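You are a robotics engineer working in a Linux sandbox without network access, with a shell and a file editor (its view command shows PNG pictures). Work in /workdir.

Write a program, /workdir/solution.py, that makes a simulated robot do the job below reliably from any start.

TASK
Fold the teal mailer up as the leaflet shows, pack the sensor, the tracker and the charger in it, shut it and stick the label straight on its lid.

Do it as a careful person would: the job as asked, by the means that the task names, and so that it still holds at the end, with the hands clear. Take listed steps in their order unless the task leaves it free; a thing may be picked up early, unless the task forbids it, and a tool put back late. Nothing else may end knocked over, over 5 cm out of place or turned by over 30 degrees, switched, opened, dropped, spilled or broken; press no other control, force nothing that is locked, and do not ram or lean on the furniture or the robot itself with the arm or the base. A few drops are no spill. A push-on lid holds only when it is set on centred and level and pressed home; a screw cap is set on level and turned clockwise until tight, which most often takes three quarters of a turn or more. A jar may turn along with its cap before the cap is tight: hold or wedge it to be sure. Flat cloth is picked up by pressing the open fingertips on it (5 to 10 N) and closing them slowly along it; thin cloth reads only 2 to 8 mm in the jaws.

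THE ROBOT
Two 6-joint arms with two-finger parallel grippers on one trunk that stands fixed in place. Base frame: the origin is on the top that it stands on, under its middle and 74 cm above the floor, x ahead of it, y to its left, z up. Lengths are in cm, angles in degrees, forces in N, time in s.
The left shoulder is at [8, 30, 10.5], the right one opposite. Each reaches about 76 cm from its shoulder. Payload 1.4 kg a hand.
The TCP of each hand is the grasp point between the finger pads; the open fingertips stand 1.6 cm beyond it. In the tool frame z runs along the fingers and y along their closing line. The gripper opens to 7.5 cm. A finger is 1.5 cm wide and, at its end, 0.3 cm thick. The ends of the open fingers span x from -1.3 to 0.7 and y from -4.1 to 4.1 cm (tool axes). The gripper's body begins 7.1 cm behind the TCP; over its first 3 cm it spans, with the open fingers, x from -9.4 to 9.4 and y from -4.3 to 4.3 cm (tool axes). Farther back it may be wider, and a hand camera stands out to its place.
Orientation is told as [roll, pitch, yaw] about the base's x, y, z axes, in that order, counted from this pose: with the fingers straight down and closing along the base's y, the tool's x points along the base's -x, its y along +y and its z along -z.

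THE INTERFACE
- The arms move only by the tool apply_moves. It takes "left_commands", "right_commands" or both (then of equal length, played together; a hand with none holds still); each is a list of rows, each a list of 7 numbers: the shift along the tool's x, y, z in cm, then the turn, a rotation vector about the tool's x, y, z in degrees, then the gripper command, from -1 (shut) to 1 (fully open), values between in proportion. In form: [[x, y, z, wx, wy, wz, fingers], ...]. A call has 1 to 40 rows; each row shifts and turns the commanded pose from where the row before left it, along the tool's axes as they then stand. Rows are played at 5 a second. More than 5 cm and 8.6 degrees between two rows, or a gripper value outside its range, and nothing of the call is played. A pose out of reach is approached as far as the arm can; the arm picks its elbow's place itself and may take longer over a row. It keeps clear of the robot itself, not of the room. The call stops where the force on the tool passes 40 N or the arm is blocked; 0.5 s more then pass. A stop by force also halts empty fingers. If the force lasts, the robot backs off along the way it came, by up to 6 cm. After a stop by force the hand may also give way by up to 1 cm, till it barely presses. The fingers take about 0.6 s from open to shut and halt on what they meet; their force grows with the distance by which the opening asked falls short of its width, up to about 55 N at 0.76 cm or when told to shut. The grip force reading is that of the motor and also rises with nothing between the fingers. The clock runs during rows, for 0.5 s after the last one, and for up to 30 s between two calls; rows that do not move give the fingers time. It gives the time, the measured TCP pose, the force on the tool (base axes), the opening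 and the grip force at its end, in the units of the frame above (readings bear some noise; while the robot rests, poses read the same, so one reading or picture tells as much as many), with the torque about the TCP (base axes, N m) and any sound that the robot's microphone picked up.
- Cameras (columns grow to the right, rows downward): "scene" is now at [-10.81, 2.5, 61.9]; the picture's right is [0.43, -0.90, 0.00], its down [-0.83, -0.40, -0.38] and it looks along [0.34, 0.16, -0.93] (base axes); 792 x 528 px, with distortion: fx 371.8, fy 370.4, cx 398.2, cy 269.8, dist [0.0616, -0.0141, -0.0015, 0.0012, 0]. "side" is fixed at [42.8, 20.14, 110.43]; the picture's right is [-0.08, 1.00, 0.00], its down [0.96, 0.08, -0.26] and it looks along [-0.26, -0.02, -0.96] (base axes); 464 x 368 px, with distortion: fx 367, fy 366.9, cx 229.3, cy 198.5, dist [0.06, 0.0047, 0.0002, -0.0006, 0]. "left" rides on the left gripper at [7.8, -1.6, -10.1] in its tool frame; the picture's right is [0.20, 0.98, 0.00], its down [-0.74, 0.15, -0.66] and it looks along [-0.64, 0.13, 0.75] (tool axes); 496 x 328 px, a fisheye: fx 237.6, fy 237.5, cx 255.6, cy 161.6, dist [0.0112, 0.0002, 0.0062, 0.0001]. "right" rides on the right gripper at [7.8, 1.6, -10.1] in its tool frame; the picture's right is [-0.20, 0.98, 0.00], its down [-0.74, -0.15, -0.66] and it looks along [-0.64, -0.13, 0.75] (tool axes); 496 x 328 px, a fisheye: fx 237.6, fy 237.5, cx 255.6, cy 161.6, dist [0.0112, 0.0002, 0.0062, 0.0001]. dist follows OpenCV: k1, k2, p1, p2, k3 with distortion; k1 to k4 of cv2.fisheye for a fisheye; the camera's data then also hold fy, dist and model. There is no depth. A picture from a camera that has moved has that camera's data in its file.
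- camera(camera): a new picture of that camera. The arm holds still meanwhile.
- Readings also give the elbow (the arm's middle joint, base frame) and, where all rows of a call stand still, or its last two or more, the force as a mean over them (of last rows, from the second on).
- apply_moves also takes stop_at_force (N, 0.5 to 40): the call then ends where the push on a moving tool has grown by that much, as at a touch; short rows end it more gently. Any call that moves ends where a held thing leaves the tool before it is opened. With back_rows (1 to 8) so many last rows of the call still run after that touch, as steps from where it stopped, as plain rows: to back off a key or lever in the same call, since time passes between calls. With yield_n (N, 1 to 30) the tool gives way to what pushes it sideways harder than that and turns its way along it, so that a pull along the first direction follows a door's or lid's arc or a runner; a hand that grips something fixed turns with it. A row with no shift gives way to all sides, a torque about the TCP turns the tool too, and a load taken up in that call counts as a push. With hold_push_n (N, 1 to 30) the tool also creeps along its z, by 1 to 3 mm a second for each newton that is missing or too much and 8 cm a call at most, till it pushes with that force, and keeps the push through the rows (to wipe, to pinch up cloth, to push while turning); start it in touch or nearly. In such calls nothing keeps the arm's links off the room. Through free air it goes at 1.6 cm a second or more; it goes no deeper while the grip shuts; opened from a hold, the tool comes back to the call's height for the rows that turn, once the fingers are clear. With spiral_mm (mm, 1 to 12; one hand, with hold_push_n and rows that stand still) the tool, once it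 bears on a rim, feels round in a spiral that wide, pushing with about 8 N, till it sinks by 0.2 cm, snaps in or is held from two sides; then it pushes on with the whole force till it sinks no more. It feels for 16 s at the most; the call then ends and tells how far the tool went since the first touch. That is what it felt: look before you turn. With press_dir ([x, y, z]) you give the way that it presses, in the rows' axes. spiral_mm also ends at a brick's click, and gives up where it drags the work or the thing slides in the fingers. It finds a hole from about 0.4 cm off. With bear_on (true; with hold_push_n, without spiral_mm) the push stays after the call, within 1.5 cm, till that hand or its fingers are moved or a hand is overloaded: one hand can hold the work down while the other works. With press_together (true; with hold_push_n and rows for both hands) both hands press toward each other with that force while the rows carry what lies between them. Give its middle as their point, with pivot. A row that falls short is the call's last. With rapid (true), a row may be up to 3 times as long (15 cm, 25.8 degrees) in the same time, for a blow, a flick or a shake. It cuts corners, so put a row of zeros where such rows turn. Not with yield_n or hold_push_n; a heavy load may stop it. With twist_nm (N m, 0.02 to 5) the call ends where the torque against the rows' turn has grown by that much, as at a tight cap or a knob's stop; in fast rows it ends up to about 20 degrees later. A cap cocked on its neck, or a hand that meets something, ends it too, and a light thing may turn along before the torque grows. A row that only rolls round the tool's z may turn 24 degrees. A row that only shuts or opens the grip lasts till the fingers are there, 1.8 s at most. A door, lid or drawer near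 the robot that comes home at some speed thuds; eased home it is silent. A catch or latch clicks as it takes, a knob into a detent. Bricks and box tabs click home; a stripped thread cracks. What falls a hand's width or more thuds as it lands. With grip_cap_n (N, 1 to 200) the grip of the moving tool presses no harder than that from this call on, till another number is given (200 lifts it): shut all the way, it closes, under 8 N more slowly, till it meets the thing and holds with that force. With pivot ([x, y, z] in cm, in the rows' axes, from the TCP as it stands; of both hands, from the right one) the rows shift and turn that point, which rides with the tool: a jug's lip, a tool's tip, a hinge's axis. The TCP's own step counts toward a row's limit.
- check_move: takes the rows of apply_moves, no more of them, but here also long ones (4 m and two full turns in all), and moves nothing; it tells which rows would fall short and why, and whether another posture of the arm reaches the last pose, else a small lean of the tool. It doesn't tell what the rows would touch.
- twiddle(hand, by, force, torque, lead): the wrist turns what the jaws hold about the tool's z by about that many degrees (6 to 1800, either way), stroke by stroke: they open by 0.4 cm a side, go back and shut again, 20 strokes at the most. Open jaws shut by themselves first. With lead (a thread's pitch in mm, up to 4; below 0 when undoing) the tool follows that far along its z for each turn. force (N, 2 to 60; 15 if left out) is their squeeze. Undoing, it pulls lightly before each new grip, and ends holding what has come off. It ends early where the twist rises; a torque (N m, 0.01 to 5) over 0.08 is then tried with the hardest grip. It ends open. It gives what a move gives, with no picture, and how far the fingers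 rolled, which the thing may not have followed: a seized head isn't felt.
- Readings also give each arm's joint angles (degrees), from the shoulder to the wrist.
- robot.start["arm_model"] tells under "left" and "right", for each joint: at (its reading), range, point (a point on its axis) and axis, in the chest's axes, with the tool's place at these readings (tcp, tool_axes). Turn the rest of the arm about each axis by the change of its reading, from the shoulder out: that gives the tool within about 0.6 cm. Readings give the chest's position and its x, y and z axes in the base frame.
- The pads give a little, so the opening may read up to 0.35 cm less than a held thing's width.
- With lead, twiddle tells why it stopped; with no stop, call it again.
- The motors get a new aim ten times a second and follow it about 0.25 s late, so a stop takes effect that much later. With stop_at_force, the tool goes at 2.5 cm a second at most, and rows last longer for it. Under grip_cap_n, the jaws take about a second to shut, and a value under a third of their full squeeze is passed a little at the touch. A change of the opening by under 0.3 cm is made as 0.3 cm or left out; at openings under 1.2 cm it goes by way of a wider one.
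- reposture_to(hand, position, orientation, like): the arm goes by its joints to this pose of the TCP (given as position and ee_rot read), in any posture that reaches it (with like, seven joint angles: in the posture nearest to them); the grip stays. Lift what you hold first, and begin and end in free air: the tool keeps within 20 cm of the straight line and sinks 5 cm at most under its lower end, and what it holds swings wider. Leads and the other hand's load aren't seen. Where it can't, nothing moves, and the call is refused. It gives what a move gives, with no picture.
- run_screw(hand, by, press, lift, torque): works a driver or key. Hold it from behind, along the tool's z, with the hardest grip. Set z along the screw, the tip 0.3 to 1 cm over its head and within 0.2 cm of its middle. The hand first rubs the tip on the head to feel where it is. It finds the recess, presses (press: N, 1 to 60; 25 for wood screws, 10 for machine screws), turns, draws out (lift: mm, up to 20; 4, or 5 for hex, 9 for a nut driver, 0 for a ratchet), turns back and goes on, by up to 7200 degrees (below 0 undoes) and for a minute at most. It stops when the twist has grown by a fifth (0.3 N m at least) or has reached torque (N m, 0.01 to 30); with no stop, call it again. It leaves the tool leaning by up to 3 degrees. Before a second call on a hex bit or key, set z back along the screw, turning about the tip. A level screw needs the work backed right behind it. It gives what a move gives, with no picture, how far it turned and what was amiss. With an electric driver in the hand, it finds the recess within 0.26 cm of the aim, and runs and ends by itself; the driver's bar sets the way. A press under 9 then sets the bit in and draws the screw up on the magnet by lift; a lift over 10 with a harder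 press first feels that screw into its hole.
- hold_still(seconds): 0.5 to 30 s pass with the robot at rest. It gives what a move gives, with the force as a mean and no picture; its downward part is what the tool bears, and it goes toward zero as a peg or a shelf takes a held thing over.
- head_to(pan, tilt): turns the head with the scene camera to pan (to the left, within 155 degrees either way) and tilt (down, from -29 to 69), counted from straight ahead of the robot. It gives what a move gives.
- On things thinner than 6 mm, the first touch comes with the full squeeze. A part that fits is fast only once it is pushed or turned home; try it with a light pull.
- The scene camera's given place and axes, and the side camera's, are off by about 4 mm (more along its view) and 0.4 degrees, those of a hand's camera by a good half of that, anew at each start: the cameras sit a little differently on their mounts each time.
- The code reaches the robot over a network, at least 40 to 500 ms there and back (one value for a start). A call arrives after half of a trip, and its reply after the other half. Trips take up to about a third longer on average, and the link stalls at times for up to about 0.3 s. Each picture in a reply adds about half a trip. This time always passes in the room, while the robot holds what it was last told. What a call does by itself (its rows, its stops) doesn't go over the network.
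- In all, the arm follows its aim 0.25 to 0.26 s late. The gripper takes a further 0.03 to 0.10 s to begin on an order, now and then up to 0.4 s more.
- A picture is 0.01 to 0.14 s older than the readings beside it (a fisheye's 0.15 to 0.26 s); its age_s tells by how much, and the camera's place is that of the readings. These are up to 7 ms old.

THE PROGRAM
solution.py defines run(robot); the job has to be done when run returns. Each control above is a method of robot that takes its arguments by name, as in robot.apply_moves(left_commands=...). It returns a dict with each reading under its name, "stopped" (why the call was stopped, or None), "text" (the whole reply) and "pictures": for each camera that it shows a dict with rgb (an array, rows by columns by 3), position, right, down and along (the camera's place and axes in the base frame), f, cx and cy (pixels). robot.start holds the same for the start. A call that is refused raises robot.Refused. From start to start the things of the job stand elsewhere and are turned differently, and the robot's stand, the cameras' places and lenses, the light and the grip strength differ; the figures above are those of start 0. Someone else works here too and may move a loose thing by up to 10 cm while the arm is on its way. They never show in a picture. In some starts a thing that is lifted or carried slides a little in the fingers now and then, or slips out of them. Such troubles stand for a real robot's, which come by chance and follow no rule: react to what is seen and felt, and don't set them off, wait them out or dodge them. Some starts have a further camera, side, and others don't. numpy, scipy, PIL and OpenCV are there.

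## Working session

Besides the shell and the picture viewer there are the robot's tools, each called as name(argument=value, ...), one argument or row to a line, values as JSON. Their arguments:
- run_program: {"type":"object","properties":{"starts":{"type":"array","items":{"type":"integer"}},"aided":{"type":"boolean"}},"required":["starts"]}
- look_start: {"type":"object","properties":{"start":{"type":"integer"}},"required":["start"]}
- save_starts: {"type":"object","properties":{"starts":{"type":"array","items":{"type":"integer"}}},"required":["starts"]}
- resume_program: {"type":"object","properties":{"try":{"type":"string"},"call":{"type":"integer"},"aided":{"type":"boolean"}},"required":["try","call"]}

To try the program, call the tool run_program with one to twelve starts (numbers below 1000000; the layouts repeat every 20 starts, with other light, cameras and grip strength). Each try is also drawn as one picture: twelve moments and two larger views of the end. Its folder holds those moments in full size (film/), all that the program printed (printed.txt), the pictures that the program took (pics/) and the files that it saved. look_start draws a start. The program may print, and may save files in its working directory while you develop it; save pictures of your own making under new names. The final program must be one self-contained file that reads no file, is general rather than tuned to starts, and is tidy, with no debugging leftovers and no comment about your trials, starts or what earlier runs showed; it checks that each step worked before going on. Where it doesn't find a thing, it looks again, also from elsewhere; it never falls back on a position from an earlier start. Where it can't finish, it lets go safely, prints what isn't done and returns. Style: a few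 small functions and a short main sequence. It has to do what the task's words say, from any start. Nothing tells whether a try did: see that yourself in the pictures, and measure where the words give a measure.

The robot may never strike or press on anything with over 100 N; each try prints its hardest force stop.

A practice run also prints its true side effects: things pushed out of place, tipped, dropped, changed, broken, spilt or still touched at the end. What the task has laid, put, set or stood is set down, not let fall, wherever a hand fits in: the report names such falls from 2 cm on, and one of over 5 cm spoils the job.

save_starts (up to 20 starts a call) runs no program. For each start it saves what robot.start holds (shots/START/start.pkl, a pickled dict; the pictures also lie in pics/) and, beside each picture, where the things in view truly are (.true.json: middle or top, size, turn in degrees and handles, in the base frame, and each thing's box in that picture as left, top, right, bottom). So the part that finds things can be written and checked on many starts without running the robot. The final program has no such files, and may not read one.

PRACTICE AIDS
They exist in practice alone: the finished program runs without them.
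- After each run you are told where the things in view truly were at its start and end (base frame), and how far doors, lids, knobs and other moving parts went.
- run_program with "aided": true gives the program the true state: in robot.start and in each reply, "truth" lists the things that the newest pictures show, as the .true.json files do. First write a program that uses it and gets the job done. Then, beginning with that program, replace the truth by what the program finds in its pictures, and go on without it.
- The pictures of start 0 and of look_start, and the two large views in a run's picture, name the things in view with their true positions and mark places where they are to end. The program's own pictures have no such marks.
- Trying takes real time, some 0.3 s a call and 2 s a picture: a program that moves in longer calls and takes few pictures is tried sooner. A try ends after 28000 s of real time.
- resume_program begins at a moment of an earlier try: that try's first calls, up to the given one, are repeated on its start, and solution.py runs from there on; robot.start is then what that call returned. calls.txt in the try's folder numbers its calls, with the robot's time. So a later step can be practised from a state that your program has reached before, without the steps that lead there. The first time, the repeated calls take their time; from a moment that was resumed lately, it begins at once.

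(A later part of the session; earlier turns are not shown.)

```bash
cd /workdir; ls dev runs | head -120; wc -l dev/*.py
```

```text
dev:
allv.pkl
build.sh
calib.pkl
core.py
data.py
dbg.py
exp.py
flat.py
fold.py
g1.py
g2.py
g3.py
g4.py
geo.py
harness.py
kin.py
lib0.py
lid.py
mj.py
mock.py
montage.py
mt.py
off.py
pack.py
pr.sh
see.py
steps.py
sysid.py
t1.py
t10.py
t11.py
t12.py
t13.py
t14.py
t15.py
t16.py
t17.py
t18.py
t19.py
t2.py
t20.py
t21.py
t22.py
t23.py
t24.py
t25.py
t3.py
t4.py
t5.py
t6.py
t7.py
t8.py
t9.py
tc.py
te.py
tm.py
tv.py

runs:
002_start0
003_start11
004_start11
005_start11
006_start11
007_start11
008_start11
008_start14
009_start11
010_start11
011_start11
012_start11
013_start11
014_start11
014_start14
015_start11
015_start12
015_start19
015_start7
016_start11
016_start14
017_start11
017_start12
017_start19
018_start11
018_start12
019_start11
019_start12
020_start11
020_start19
021_start11
022_start11
023_start11
024_start11
025_start11
026_start11
027_start11
028_start11
029_start11
030_start11
031_start11
032_start11
033_start11
034_start1
034_start11
034_start12
034_start19
034_start5
035_start16
035_start4
036_start5
   313 dev/core.py
    11 dev/data.py
    22 dev/dbg.py
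    40 dev/exp.py
    40 dev/flat.py
    62 dev/fold.py
    50 dev/g1.py
    22 dev/g2.py
    46 dev/g3.py
    44 dev/g4.py
    42 dev/geo.py
   108 dev/harness.py
    35 dev/kin.py
    73 dev/lib0.py
    76 dev/lid.py
    22 dev/mj.py
   167 dev/mock.py
    17 dev/montage.py
    15 dev/mt.py
    15 dev/off.py
    75 dev/pack.py
   162 dev/see.py
   259 dev/steps.py
    19 dev/sysid.py
    20 dev/t1.py
    13 dev/t10.py
    23 dev/t11.py
    31 dev/t12.py
     8 dev/t13.py
    30 dev/t14.py
    20 dev/t15.py
     8 dev/t16.py
     8 dev/t17.py
    15 dev/t18.py
     8 dev/t19.py
    16 dev/t2.py
    15 dev/t20.py
     3 dev/t21.py
     5 dev/t22.py
    17 dev/t23.py
    30 dev/t24.py
    13 dev/t25.py
    24 dev/t3.py
    20 dev/t4.py
    14 dev/t5.py
     7 dev/t6.py
    12 dev/t7.py
     6 dev/t8.py
    20 dev/t9.py
    23 dev/tc.py
     9 dev/te.py
    30 dev/tm.py
    19 dev/tv.py
  2202 total
```

```bash
cd /workdir; cat dev/core.py
```

```text
import re

import cv2
import numpy as np
from scipy.ndimage import map_coordinates
from scipy.optimize import least_squares
from scipy.spatial.transform import Rotation

X, Y, Z = np.eye(3)
DOWN = np.diag([-1.0, 1.0, -1.0])
TIP = np.array([-0.15, 0.0, 1.6])
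JOINTS = [0, 1, 3, 4, 5, 6]
STIFFNESS = np.array([80.0, 80.0, 80.0, 10.0, 10.0, 10.0])
FRICTION = np.radians([0.45, 0.85, 0.95, 0.8, 0.85, 0.8])
SAG = np.radians([0, 0.003, 0.008, 0.04, 0.075, 0.02])
OPEN = 7.5
HULL = np.array([(x, y * s, z) for s in (-1, 1) for x, y, z in
                 [(9.4, 2.9, -11.3), (9.4, 2.9, -14.1), (-9.4, 4.3, -7.2), (0.8, 4.3, -7.2), (-7.7, 3.3, -19.0)]])
BALLS = np.array([(8.0, 1.7, -12.8, 1.9), (3.4, 1.0, -11.7, 1.7), (-4.3, 0, -12.0, 3.0), (-4.3, 0, -16.3, 3.1),
                  (-6.5, 0, -20.4, 3.8), (0, 0, -1.0, 1.0), (-2.0, 0, -4.5, 2.3)]
                 + [(x, y, -8.2, 1.7) for x in (-8.5, -4.3, 0.0) for y in (-4.6, 4.6)])
MAST = np.array([(0, 0, 0), (-10.8, 0, 62)])


class Stuck(Exception):
    """A step could not be done."""


def unit(v):
    v = np.asarray(v, float)
    return v / np.linalg.norm(v)


def spin(w):
    return cv2.Rodrigues(np.asarray(w, float))[0]


def turn(axis, degrees):
    return spin(unit(axis) * np.radians(degrees))


def turn_of(R):
    return cv2.Rodrigues(R)[0].ravel()


def off_segment(points, a, b):
    share = np.clip((points - a) @ (b - a) / ((b - a) @ (b - a)), 0, 1)
    return np.linalg.norm(points - a - share[:, None] * (b - a), axis=1)


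def hand(yaw, tilt=0.0, roll=0.0):
    """Tool axes: heading, fingers tilted toward the heading, then leaned to its left."""
    return turn(Z, yaw) @ turn(X, roll) @ turn(Y, -tilt) @ DOWN


def pointing(along, camera):
    """Tool axes with the fingers along one direction and the camera's side toward another."""
    z = unit(along)
    y = unit(np.cross(z, camera))
    return np.c_[np.cross(y, z), y, z]


class Aim:
    """Where the fingertips should be, with the opening and the force they should exert."""

    def __init__(self, p, R, gap=0.0, force=(0, 0, 0)):
        self.p, self.R, self.gap, self.force = np.asarray(p, float), R, gap, np.asarray(force, float)

    def but(self, by=(0, 0, 0), **changes):
        fields = {"p": self.p + by, "R": self.R, "gap": self.gap, "force": self.force}
        return Aim(**{**fields, **changes})

    def toward(self, other, t):
        R = spin(turn_of(other.R @ self.R.T) * t) @ self.R
        return Aim(self.p + (other.p - self.p) * t, R, self.gap + (other.gap - self.gap) * t,
                   self.force + (other.force - self.force) * t)


class Arm:
    """Kinematics of one arm, with the joint zero errors and the friction of its soft joints."""

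    def __init__(self, start, name):
        model, chest = start["arm_model"][name], np.array([0.0, 0.0, 10.5])
        self.name, self.side = name, 1 if name == "left" else -1
        self.home = np.radians(model["at"])[JOINTS]
        self.limits = np.radians(model["range"])[JOINTS]
        self.points = np.array(model["point"])[JOINTS] + chest
        self.axes = np.array([unit(model["axis"][j]) for j in JOINTS])
        self.tool = Rotation.from_matrix(np.array(model["tool_axes"]).T).as_matrix()
        self.tip = np.array(model["tcp"]) + chest + self.tool @ TIP
        self.zero, self.mount, self.base = np.zeros(6), np.zeros(6), np.zeros(3)
        self.trim = np.zeros(6)
        self.way = np.zeros(6)
        self.read(start)
        self.resync()

    def chain(self, q):
        R, t, points, axes = np.eye(3), np.zeros(3), [], []
        for point, axis, angle in zip(self.points, self.axes, q - self.home):
            points.append(R @ point + t)
            axes.append(R @ axis)
            step = spin(axis * angle)
            t, R = t + R @ (point - step @ point), R @ step
        return R @ self.tip + t, R @ self.tool, np.array(points), np.array(axes)

    def forward(self, q):
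        p, R, points, axes = self.chain(q)
        return p, R, np.vstack([np.cross(axes, p - points).T, 15 * axes.T])

    def balls(self, q):
        """Centres and radii of balls that fill the hand."""
        p, R, _, _ = self.chain(q)
        return p + BALLS[:, :3] * (1, -self.side, 1) @ R.T, BALLS[:, 3]

    def clearance(self, q):
        """How far the hand keeps from its own arm and from the mast."""
        (centres, radii), points = self.balls(q), self.chain(q)[2]
        gaps = [off_segment(centres, points[0] - 10 * Z, points[0] + 5.5 * Z) - 5, off_segment(centres, *points[1:3]) - 4.8,
                off_segment(centres, *MAST) - 3.3, np.linalg.norm(centres + 3 * Z, axis=1) - 7.5]
        return (np.array(gaps) - radii).min()

    def inverse(self, p, R, q, margin=0.0):
        low, high = (self.limits + self.zero[:, None] + np.radians([margin, -margin])).T
        for _ in range(60):
            at, axes, jacobian = self.forward(q)
            error = np.r_[p - at, 15 * turn_of(R @ axes.T)]
            if np.linalg.norm(error) < 0.005:
                break
            weight = np.array([1, 1, 1, 0.3, 0.3, 0.3])
            free = np.ones(6)
            for _ in range(2):
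                J = jacobian * weight[:, None] * free
                step = J.T @ np.linalg.solve(J @ J.T + 0.05 * np.eye(6), error * weight)
                free = free * ~(((q <= low) & (step < 0)) | ((q >= high) & (step > 0)))
            if np.abs(step).max() < 1e-4:
                break
            q = np.clip(q + step * min(1, 0.3 / np.abs(step).max()), low, high)
        return q, np.linalg.norm(error)

    def read(self, reply):
        self.q = np.radians(reply[self.name + "_joint angles"])[JOINTS]
        R = Rotation.from_euler("xyz", reply[self.name + "_ee_rot"], degrees=True).as_matrix() @ DOWN
        self.told = (np.array(reply[self.name + "_position"]) + R @ TIP, R)
        self.gap = reply[self.name + "_gripper_width"]
        self.force = np.array(reply[self.name + "_ft_force"])

    def sag(self, q):
        """How far the weight of the hand bends each joint beyond what its motor reads."""
        _, R, jacobian = self.forward(q)
        return -SAG * (jacobian[2] + np.cross(-11 * R[:, 2], Z) @ jacobian[3:] / 15)

    def bent(self):
        return self.q + self.zero + self.sag(self.q)

    def pose(self):
        p, R, _ = self.forward(self.bent())
        return p + self.base, R

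    def solve(self, aim, margin=1.5):
        return self.inverse(aim.p - self.base, aim.R, self.goal, margin)

    def posture(self, aim, margin=3.0):
        """Joint angles for an aim, wherever the arm is now, and by how much they miss it."""
        seed = self.home.copy()
        seed[0] = self.axes[0, 2] * np.arctan2(*(aim.p - 12 * aim.R[:, 2] - self.points[0])[1::-1])
        seed[5] -= self.axes[5] @ self.tool[:, 2] * turn_of(aim.R.T @ self.forward(seed)[1])[2]
        return self.inverse(aim.p - self.base, aim.R, seed, margin)

    def reaches(self, aims, room=0.7):
        """Whether the hand gets to each aim, clear of the table, the mast and its own arm."""
        for aim in aims:
            q, miss = self.posture(aim)
            if miss > 0.1 or (aim.p + HULL @ aim.R.T)[:, 2].min() < 0.7 or self.clearance(q) < room:
                return False
        return True

    def swing(self, aim, obstacles):
        """Joint angles on the way to an aim, bulging up and out as far as it takes to keep clear."""
        def room(q):
            centres, radii = self.balls(q)
            near = np.linalg.norm(centres[:, None] - obstacles, axis=2).min(1, initial=99) - radii
            return min(self.clearance(q), near.min(), (centres[:, 2] - radii).min(), 2.5)

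        end = self.posture(aim)[0]
        high = self.posture(Aim((42, 30 * self.side, 26), hand(0, 35)))[0]
        t = np.linspace(0, 1, int(np.degrees(np.abs(end - self.goal).max()) / 7) + 6)[1:, None]
        straight, wanted = self.goal + t * (end - self.goal), min(room(self.goal), room(end)) - 0.2
        bulge = (high - straight) * (0, 1, 1, 1, 1, 0) * np.sin(np.pi * t) ** 0.6
        share = max(np.arange(0, 1.01, 0.125), key=lambda k: min(wanted, *map(room, straight + k * bulge)) - 0.1 * k)
        return straight + share * bulge

    def resync(self):
        self.sent, self.goal = self.told, self.bent()
        self.aim = Aim(*self.pose(), gap=self.aim.gap if hasattr(self, "aim") else OPEN)

    def command(self, aim):
        """The pose to send so that the hand comes to lie at the aim and exerts its force."""
        goal, self.miss = self.solve(aim)
        self.worst = max(getattr(self, 'worst', 0), self.miss)
        self.way = np.clip(self.way + (goal - self.goal) / np.radians(0.15), -1, 1)
        self.goal, self.aim = goal, aim
        load = self.forward(goal)[2][:3].T @ aim.force / 100 / STIFFNESS
        q = goal - self.zero - self.sag(goal) + self.way * FRICTION + self.trim + load
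        return self.forward(np.clip(q, *(self.limits + np.radians([0.3, -0.3])).T))[:2]

    def rows(self, pose, count):
        (p0, R0), (p1, R1) = self.sent, pose
        shift, w = (p1 - R1 @ TIP - p0 + R0 @ TIP) / count, turn_of(R0.T @ R1) / count
        self.sent = pose
        grip = float(np.clip(2 * self.aim.gap / OPEN - 1, -1, 1))
        return [[*map(float, (R0 @ spin(w * k)).T @ shift), *map(float, np.degrees(w)), grip] for k in range(count)]


def steps(a, b, stride, swing):
    return int(np.ceil(max(1e-6, np.linalg.norm(a[0] - b[0]) / stride, np.degrees(np.linalg.norm(turn_of(a[1].T @ b[1]))) / swing)))


class Rig:
    """Both arms and the cameras."""

    clicks = 0
    obstacles = np.zeros((0, 3))

    def __init__(self, robot):
        self.robot = robot
        self.left, self.right = Arm(robot.start, "left"), Arm(robot.start, "right")
        self.reply = robot.start

    def take(self, reply):
        """Note a reply's readings, and tell why the call was cut short, if it was."""
        self.reply = reply
        self.clicks += str(reply.get("heard")).count("click")
        cut = reply["stopped"] or next((f"{name}: {reply[name]}" for name in reply if "out of reach" in name), None)
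        for arm in (self.left, self.right):
            arm.read(reply)
            if cut:
                arm.resync()
        return cut

    def play(self, ticks, **options):
        """Send the arms through these aims, a row or more for each; tells how many were begun, and what cut it."""
        rows, begun = {arm: [] for arm in ticks[0]}, []
        for count, tick in enumerate(ticks, 1):
            poses = {arm: arm.command(aim) for arm, aim in tick.items()}
            split = max(steps(arm.sent, pose, 4.6, 8.5) for arm, pose in poses.items())
            begun += [count] * split
            for arm, pose in poses.items():
                rows[arm] += arm.rows(pose, split)
        for arm in rows:  # DEV
            if arm.worst > 0.3: print('     ? IK', arm.name, round(arm.worst, 1), np.degrees(arm.goal).round())  # DEV
            arm.worst = 0  # DEV
        for first in range(0, len(begun), 40):
            chunk = {arm.name + "_commands": part[first:first + 40] for arm, part in rows.items()}
            cut = self.take(self.robot.apply_moves(**chunk, **options))
            if cut:
                row = re.search(r"row (\d+)", cut)
                return begun[min(first + (int(row[1]) - 1 if row else 0), len(begun) - 1)], cut
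        return len(ticks), None

    def move(self, paths, speed=15.0, rest=0, **options):
        """Lead each arm through its list of aims, in step with the other, at speed cm/s."""
        paths = {arm: [arm.aim] + (path if isinstance(path, list) else [path]) for arm, path in paths.items()}
        pressing = {arm: arm.aim for arm in (self.left, self.right) if arm.aim.force.any()}
        ticks = []
        for k in range(1, max(map(len, paths.values()))):
            legs = {arm: (path[min(k - 1, len(path) - 1)], path[min(k, len(path) - 1)]) for arm, path in paths.items()}
            count = max(steps((a.p, a.R), (b.p, b.R), speed / 5, 7.0) for a, b in legs.values())
            ticks += [{arm: a.toward(b, i / count) for arm, (a, b) in legs.items()} for i in range(1, count + 1)]
        ticks += ticks[-1:] * rest
        for _ in range(8):
            begun, cut = self.play(ticks, **options)
            if cut and "left the tool" not in cut and "out of reach" not in cut:
                break
            if not cut or ("out of reach" in cut and begun == len(ticks) and not pressing):
                return
            ticks = [{**pressing, **tick} for tick in ticks[min(begun, len(ticks) - 1):]]
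        raise Stuck(f"the arm was held up ({cut})")

    def travel(self, aims, then=None, **options):
        """Swing the arms by their joints to these aims, and go on through the lists in then."""
        swings = {arm: arm.swing(aim, self.obstacles) for arm, aim in aims.items()}
        count, paths = max(map(len, swings.values())), {}
        for arm, qs in swings.items():
            poses = [arm.forward(qs[min(k, len(qs) - 1)]) for k in range(count)]
            paths[arm] = [Aim(p + arm.base, R, aims[arm].gap) for p, R, _ in poses] + (then or {}).get(arm, [])
        self.move(paths, **{"speed": 20, **options})

    def guide(self, arm, aims, speed=8.0, drift=(0, 0, 0)):
        """Go through the aims one by one, making up for the lag, but not where the hand presses hard."""
        for aim in aims:
            self.move({arm: aim.but(by=drift)}, speed)
            lag = aim.p - arm.pose()[0]
            if np.linalg.norm(aim.force) > 7:
                lag -= unit(aim.force) * (unit(aim.force) @ lag)
            drift = np.clip(drift + 0.7 * lag, -2.5, 2.5)
        return drift

    def settle(self, arms, tolerance=0.2, tries=3):
        """In free air, trim the commands until the joints stand at their goals."""
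        for _ in range(tries):
            off = [arm for arm in arms if np.linalg.norm(arm.forward(arm.bent())[0] - arm.forward(arm.goal)[0]) > tolerance]
            if not off:
                return
            for arm in off:
                error = arm.goal - arm.bent()
                short = (error * arm.way > 0) | (np.abs(error) < np.radians(0.15))
                arm.trim = np.clip(arm.trim + np.where(short, error, 0.5 * error), -0.02, 0.02)
                arm.way = np.where(short, arm.way, np.sign(error))
            self.move({arm: arm.aim for arm in off}, rest=1)

    def picture(self, name):
        self.shot = self.robot.camera(camera=name)
        return self.shot["pictures"][name]
```

```bash
cd /workdir; cat dev/fold.py dev/steps.py
```

```text
from core import *


class Frame:
    """The mailer's floor: u to its front, v to the side that is worked on (the left if side is 1), z up."""

    def __init__(self, x, y, yaw, side=1):
        self.x, self.y, self.yaw, self.side = x, y, yaw, side
        self.axes = turn(Z, yaw) * [1, side, 1]

    def on(self, side):
        return Frame(self.x, self.y, self.yaw, side)

    def at(self, p):
        return self.axes @ p + [self.x, self.y, 0]

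    def aim(self, p, R, gap=0.0, force=(0, 0, 0), finger=None):
        """An aim told in this frame; with finger, p is the tip of the finger that lies that way."""
        if finger is not None:
            p = p - np.sign(R[:, 1] @ finger) * R[:, 1] * gap / 2
        return Aim(self.at(p), self.axes @ R * [1, self.side, 1], gap, self.axes @ force)


def way(heading, dip):
    """A direction by its heading and its angle below the level."""
    heading, dip = np.radians([heading, dip])
    return np.array([np.cos(heading) * np.cos(dip), np.sin(heading) * np.cos(dip), -np.sin(dip)])


HALF_PANELS = {
    "outer": ("floor", [(5.65, 9.82), (5.65, 16.12), (-5.65, 16.12), (-5.65, 9.82)]),
    "top": ("outer", [(5.5, 16.12), (5.35, 16.8), (-5.35, 16.8), (-5.5, 16.12)]),
    "inner": ("top", [(5.35, 16.8), (5.05, 23.0), (-5.05, 23.0), (-5.35, 16.8)]),
    "front ear": ("front", [(11.75, 9.48), (11.7, 12.2), (10.25, 14.6), (5.9, 14.6), (5.9, 9.48)]),
    "back ear": ("back", [(-5.9, 9.48), (-5.9, 14.6), (-10.25, 14.6), (-11.7, 12.2), (-11.75, 9.48)]),
    "wing": ("lid", [(-11.95, 8.65), (-12.3, 9.6), (-13, 11), (-14.6, 12.6), (-16.9, 14.1), (-20.4, 14.1), (-22.25, 8.65)])}
PANELS = {
    "floor": (None, [(5.65, 9.82), (-5.65, 9.82), (-5.65, -9.82), (5.65, -9.82)]),
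    "front": ("floor", [(5.65, -9.48), (11.93, -9.48), (11.93, -1.3), (11.0, 0), (11.93, 1.3), (11.93, 9.48), (5.65, 9.48)]),
    "back": ("floor", [(-5.65, 9.48), (-11.95, 9.48), (-11.95, -9.48), (-5.65, -9.48)]),
    "lid": ("back", [(-11.95, 8.65), (-23, 8.65), (-23, -8.65), (-11.95, -8.65)]),
    "tuck": ("lid", [(-23, 8.3), (-26.6, 8.3), (-27.6, 8), (-28.35, 7.3), (-28.65, 6.3),
                     (-28.65, -6.3), (-28.35, -7.3), (-27.6, -8), (-26.6, -8.3), (-23, -8.3)]),
    **{(name, side): ((parent, side) if parent in HALF_PANELS else parent, [(u, v * side) for u, v in outline[::side]])
       for side in (1, -1) for name, (parent, outline) in HALF_PANELS.items()}}


def panels(box, folds):
    """Corners and normal of each panel, with every crease folded up by its angle in folds."""
    placed, shapes = {None: (box.on(1).axes, box.at((0, 0, 0)))}, {}
    for name, (parent, outline) in PANELS.items():
        (R, t), corners = placed[parent], np.c_[outline, np.full(len(outline), 0.15)]
        fold = turn(corners[0] - corners[-1], folds.get(name, 0))
        R, t = placed[name] = R @ fold, t + R @ (corners[0] - fold @ corners[0])
        shapes[name] = corners @ R.T + t, R[:, 2]
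    return shapes


def rim(box, folds):
    """Points along the edges of all panels."""
    return np.vstack([np.linspace(a, b, int(np.linalg.norm(a - b) / 1.5) + 2)
                      for corners, _ in panels(box, folds).values() for a, b in zip(corners, corners[1:])])
from see import *
from fold import *

SURVEY = [(((25, 19, 11), (-85, 25, 0)), ((25, 2, 11), (90, 25, 0))),
          (((35, 17, 7), (-100, 30, -10)), ((34, 0, 8), (105, 35, 20))),
          (((36, 14, 10), (-120, 20, 15)), ((37, -2, 12), (125, 25, 0))),
          (((22, 22, 10), (-75, 5, 0)), ((15, 3, 12), (90, 20, -10)))]
PLOUGH = [(-28, 6, -1.5, 33, 20), (-27, 6, 0, 32, 20), (-25.5, 5.5, 4, 20, 25), (-23, 5, 9, 10, 30), (-21, 5, 11, 8, 30),
          (-18, 4, 12.5, 8, 30), (-16, 4, 12, 8, 30), (-14.5, 4, 9.5, 8, 30), (-12.5, 4, 5.5, 12, 25), (-10.5, 3, 3, 18, 20)]
ROLL = [(4.3, 20.5, 1, 38), (3.5, 19, 4.5, 42), (2, 16.5, 7.5, 52), (1, 13, 9.3, 65), (-0.3, 10, 9.3, 80), (-0.7, 7.5, 8.5, 90, 2),
        (-0.7, 5.8, 7.8, 90, 5), (-0.7, 5, 6.5, 90, 7.5), (-0.7, 5, 4.8, 90, 7.5), (-0.7, 6, 3.8, 90, 5.5), (-0.7, 7.7, 3.8, 90, 3)]


class Base(Rig):
    walled = False

    def aside(self, *arms):
        self.travel({arm: Aim((33, 34 * np.sign(arm.points[0, 1]), 13), hand(0, 10), arm.aim.gap) for arm in arms})

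    def lift(self, *arms, by=8.0, gap=None):
        """Take the force off and go straight up."""
        loose = {arm: arm.aim.but(force=(0, 0, 0), gap=arm.aim.gap if gap is None else gap) for arm in arms}
        self.move({arm: [aim, aim, aim.but(by=by * Z)] for arm, aim in loose.items()})


def first_reached(arm, choices):
    for path in choices:
        if arm.reaches(path):
            return path
    raise Stuck(f"the {arm.name} hand cannot reach its place")


def survey(job):
    job.robot.head_to(pan=0, tilt=69)
    scene, arms, shots = View(job.picture("scene")), (job.left, job.right), []
    for pair in SURVEY:
        job.move({arm: Aim(p, hand(*angles), OPEN) for arm, (p, angles) in zip(arms, pair)}, rest=2)
        shots += [(arm, View(job.picture(arm.name)), arm.q) for arm in arms]
    fit, _ = calibrate(arms, scene, shots, find_flat(scene))
    job.scene_error = fit[3:9]
    scene.place, scene.axes = shifted(scene.place, scene.axes, job.scene_error)
    job.edge = find_edge(scene)
    print(job.edge, fit[:9], fit[9:15], fit[24:30])
    for arm in arms:
        arm.resync()
    job.aside(*arms)


def drag(job):
    arm = job.right
    for _ in range(3):
        box = job.look()
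        shift = np.array([job.edge - 7 + 0.06 * abs(box.yaw) - box.x, 14 + 0.15 * max(box.yaw, 0) - box.y, 0])
        if abs(shift[0]) < 1 and abs(shift[1]) < 4:
            return
        shift *= min(1.65, 16 / np.linalg.norm(shift))
        press = Aim(box.at((0, 0, 0.3)) - 0.2 * shift, hand(70, 45), 3)
        job.travel({arm: press.but(by=6 * Z)}, then={arm: [press.but(by=1.5 * Z)]})
        push = -5 * Z + 2.5 * unit(shift)
        job.move({arm: [press, press.but(force=-5 * Z), press.but(force=push), press.but(by=shift, force=push)]}, speed=6, rest=1)
        show(job, arm)
        job.lift(arm)
        job.aside(arm)


def raise_front(job):
    side = 1 if job.look().yaw > 1 else -1
    box, (pusher, holder) = job.box.on(side), (job.left, job.right)[::side]

    def arc(angle, radius, push=0, inward=0, R=hand(-90, 45, -25), off=0.55):
        out, up = way(0, -angle), way(0, -angle - 90)
        return box.aim((5.65, 3, 0.3) + radius * out - off * up, R, force=push * up - inward * out)

    hold, = first_reached(holder, ([box.aim((-6, -1, 0.3), hand(90 + by, 35), OPEN)] for by in (0, 15, 30)))
    job.travel({holder: hold.but(by=7 * Z), pusher: arc(0, 8.8, off=-7)}, then={holder: [hold.but(by=2 * Z)], pusher: [arc(0, 8.8, off=-2)]})
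    job.move({holder: [hold, hold.but(force=-20 * Z)], pusher: arc(-10, 8.3)}, speed=8)
    firm = hand(-90, 32, -32)
    job.move({pusher: [arc(-12, 5.4), arc(0, 5.3, 1, 1), arc(15, 5.3, 3, 1), arc(30, 5.3, 3), arc(45, 5.3, 4)]
              + [arc(a, 5.2, 2 + a / 30) for a in (60, 75, 90, 105)] + [arc(120, 5.2, 6, off=0.4)]}, speed=7)
    job.move({pusher: [arc(a, 5.3, f, -f / 6, firm, 0.3) for a, f in ((130, 8), (138, 13), (145, 16.5))]}, speed=4, rest=1)
    local(job, box, pusher); truth(job)
    job.take(job.robot.hold_still(seconds=job.hold))
    job.move({pusher: [arc(a, 5.3, f, R=firm) for a, f in ((135, 5), (120, 2), (105, 1), (90, 0), (70, 0))]}, speed=8)
    job.lift(pusher, holder)
    job.aside(pusher, holder)
    truth(job)


def shift_box(job, stations):
    """Carry the mailer by a wall through these stations, with a new grip where one runs out."""
    def pinch(box, spot, R, lift):
        return box.aim((*spot, 3.0 + lift), R)

    def progress(arm, v, R):
        aims = [pinch(box, v, R, 5)] + [pinch(station, v, R, lift) for station in stations]
        return next((k for k, aim in enumerate(aims) if not arm.reaches([aim])), len(aims)) - 1

    while stations:
        box, lift = job.look(), 3.0 if len(stations) > 3 else 1.0
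        grips = [(arm, (5.65, v), hand(heading, tilt)) for v in (0, 3, -3) for tilt in (10, 0, 20, -10, -20, 30)
                 for heading in (90, -90) for arm in (job.right, job.left)]
        if job.walled:
            grips = [grip for grip in grips if grip[0] is (job.left if stations[-1].yaw > 0 else job.right)]
        count, (arm, v, R) = max(((progress(*grip), grip) for grip in grips), key=lambda choice: choice[0])
        if count < 1:
            raise Stuck("no hand can carry the mailer on")
        print('grip', arm.name, v, R[:, 2], count, len(stations))
        grip = pinch(box, v, R, 0).but(gap=4)
        job.travel({arm: grip.but(by=6 * Z)})
        job.move({arm: [grip, grip.but(gap=0)]}, speed=10, rest=3)
        carried = [pinch(station, v, R, lift) for station in [box] + stations[:count]]
        job.move({arm: carried + [carried[-1].but(by=-lift * Z)]}, speed=10, rest=1)
        show(job, arm)
        job.lift(arm, by=6, gap=4)
        job.aside(arm)
        stations = stations[count:]


def place_box(job, setback, y, yaw):
    """Bring the mailer to this pose, its middle setback from the table's edge, swinging wide of the mast."""
    for _ in range(3):
        box, goal = job.look(), Frame(job.edge - setback, y, yaw)
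        yaw = box.yaw + (yaw - box.yaw + 200) % 360 - 200
        if abs(box.x - goal.x) < 1 and abs(box.y - y) < 2 and abs(box.yaw - yaw) < 5:
            return
        stations = []
        for t in np.linspace(0, 1, int(abs(box.yaw - yaw) / 18) + 2):
            x, y_now, yaw_now = (1 - t) * np.array([box.x, box.y, box.yaw]) + t * np.array([goal.x, y, yaw])
            stations.append(Frame(x + 4 * np.sin(np.pi * t) * (job.lid_flat), y_now, yaw_now))
        shift_box(job, stations[1:])


def turn_round(job):
    job.lid_flat = True
    place_box(job, 4.5, -2, -100)


def raise_back(job):
    box, pusher, holder = job.look(), job.left, job.right

    def plough(u, v, z, dip, heading, force=(0, 0, 0)):
        return box.aim((u, v, z), pointing(way(heading, dip), -Y), force=force)

    def arc(angle, push, dip, off=0.5):
        out, up = way(180, -angle), way(180, -angle - 90)
        return plough(*((-5.65, 1, 0.15) + 4.8 * out - off * up), dip, 5, push * up)

    hold = box.aim((2.4, -1, 0.3), pointing(way(180, 79), -Y))
    job.travel({holder: hold.but(by=10 * Z), pusher: plough(-33, 6, 5, 33, 20)},
               then={holder: [hold.but(by=2 * Z)], pusher: [plough(-32, 6, -1, 33, 20)]})
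    job.move({holder: [hold, hold.but(force=-22 * Z)]}, speed=8); show(job, pusher, holder)
    job.move({pusher: [plough(*knot) for knot in PLOUGH]}, speed=8); local(job, box, pusher); truth(job)
    drift = job.guide(pusher, [arc(*knot) for knot in [(35, 1, 20), (45, 2, 22), (60, 3, 25), (80, 4, 28), (100, 5, 31), (120, 6, 34), (135, 10, 35, 0.3), (146, 15, 35, 0.3)]])
    for push in (18, 20, 22, 23, 24, 24):
        drift = job.guide(pusher, [arc(155, push, 35, 0.3)], drift=drift); local(job, box, pusher); truth(job)
        u, _, z = box.axes.T @ (pusher.pose()[0] - box.at((-5.65, 0, 0.6)))
        print('angle', np.degrees(np.arctan2(z, -u)))
        if np.degrees(np.arctan2(z, -u)) > 160:
            break
    job.take(job.robot.hold_still(seconds=job.hold)); local(job, box, pusher, holder); truth(job)
    job.move({pusher: [arc(130, 4, 35), arc(105, 1, 35), arc(85, 0, 35), plough(-16, 3, 5, 35, 5), plough(-26, 3, 5, 35, 15)]}, speed=8)
    job.lift(holder)
    job.aside(pusher, holder)
    job.lid_flat = False
    truth(job)


def floor_hold(box):
    return box.aim((-0.5, -4.5, 0.3), pointing(way(90, 68), -Y), 4)


def flap_hold(box):
    return box.aim((-1, -16, 0.3), hand(90, 35), 5)


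def ear_grip(box, end, angle, gap=0.0, lead=0.0):
    """A pinch from above on the front (end 1) or back (end -1) ear; the hand is turned further by lead."""
    heading = 90 + end * (angle + lead)
    R = hand(heading - 180, 22) if end > 0 else hand(heading, 6)
    return box.aim((end * 5.65, 9.48, 4.2) + 3.4 * way(90 + end * angle, 0), R, gap)


def fold_ear(job, box, worker, end):
    """Turn an ear far past square and hold it there, so that it springs back to square."""
    start, lead, gap = (-25, 0, 5.5) if end > 0 else (0, 22, OPEN)
    around = ear_grip(box, end, start, gap, lead)
    job.travel({worker: around.but(by=5 * Z)}, then={worker: [around]}, rest=1)
    job.move({worker: [ear_grip(box, end, start + lead, 2.5), ear_grip(box, end, start + lead)]}, speed=5, rest=3); local(job, box, worker); truth(job)
    job.move({worker: [ear_grip(box, end, a) for a in np.linspace(start + lead, 157, 10)]}, speed=8); local(job, box, worker); truth(job)
    job.take(job.robot.hold_still(seconds=11))
    job.move({worker: [ear_grip(box, end, a) for a in (140, 125, 110, 95)]}, speed=8, rest=1); local(job, box, worker); truth(job)
    job.lift(worker, by=5, gap=3.5); truth(job)


def ears(side):
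    def step(job):
        place_box(job, 2, 0, 0)
        box, (worker, holder) = job.box.on(side), (job.left, job.right)[::side]
        hold = flap_hold(box)
        job.travel({holder: hold.but(by=6 * Z)})
        job.move({holder: [hold, hold.but(force=-14 * Z)]}, speed=8)
        fold_ear(job, box, worker, -1)
        fold_ear(job, box, worker, 1)
        job.lift(holder)
        job.aside(worker, holder)
    return step


def roll_side(job, side):
    """Lift a side flap from below, lay it over the ears and squeeze its tabs into the floor."""
    box, (worker, holder) = job.look().on(side), (job.left, job.right)[::side]

    def at(u, v, z, dip, gap=0.0):
        return box.aim((u, v, z), pointing(way(-90, dip), -X), gap, finger=-Y)

    hold = floor_hold(box)
    job.travel({holder: hold.but(by=10 * Z), worker: at(4.8, 27, 6, 50)}, then={holder: [hold.but(by=2 * Z)], worker: [at(4.8, 26, 1, 42)]})
    job.move({holder: [hold, hold.but(force=-14 * Z)]}, speed=8)
    job.settle([worker])
    job.move({worker: [at(4.8, 25.5, -2.2, 38), at(4.8, 21, -2.2, 38)]}, speed=8)
    drift = job.guide(worker, [at(*knot) for knot in ROLL[:5]], 6)
    for knot in ROLL[5:9] + [(-1, 5.6, 3.3, 90, 6), (-1, 7, 2.2, 90, 3.6)]:
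        drift = job.guide(worker, [at(*knot)], 6, drift)
    job.move({holder: hold.but(force=-6 * Z)})
    grip = at(-1, 8.6, 4.6, 90, 1.8).but(by=drift * (1, 0, 1))
    job.clicks, seated = 0, False
    for gap in (0.88, 0.8, 0.94, 0.72, 0.85, 0.8):
        job.move({worker: grip}, speed=4, rest=1); local(job, box, worker)
        job.move({worker: [grip.but(gap=gap), grip.but(by=-0.5 * Z, gap=gap), grip.but(by=-1.5 * Z, gap=gap, force=-22 * Z)]}, speed=2, rest=2)
        local(job, box, worker); truth(job); print(gap, job.reply[worker.name + '_gripper_force'])
        job.move({worker: grip.but(p=worker.pose()[0], gap=gap)})
        job.move({worker: worker.aim.but(gap=1.8)}, rest=1)
        if seated:
            break
        seated = job.clicks >= 2
    job.lift(worker, gap=3)
    job.lift(holder)
    job.aside(worker, holder)
    truth(job, cameras=('side', 'scene'))


def wing(side):
    def step(job):
        job.walled = True
        place_box(job, 6, 0, -45 * side)
        fold_wing(job, side)
    return step


def across(job):
    place_box(job, 9, 0, -90)


def to_edge(job):
    place_box(job, 2, 0, 0)


def side(side):
    return lambda job: roll_side(job, side)
```

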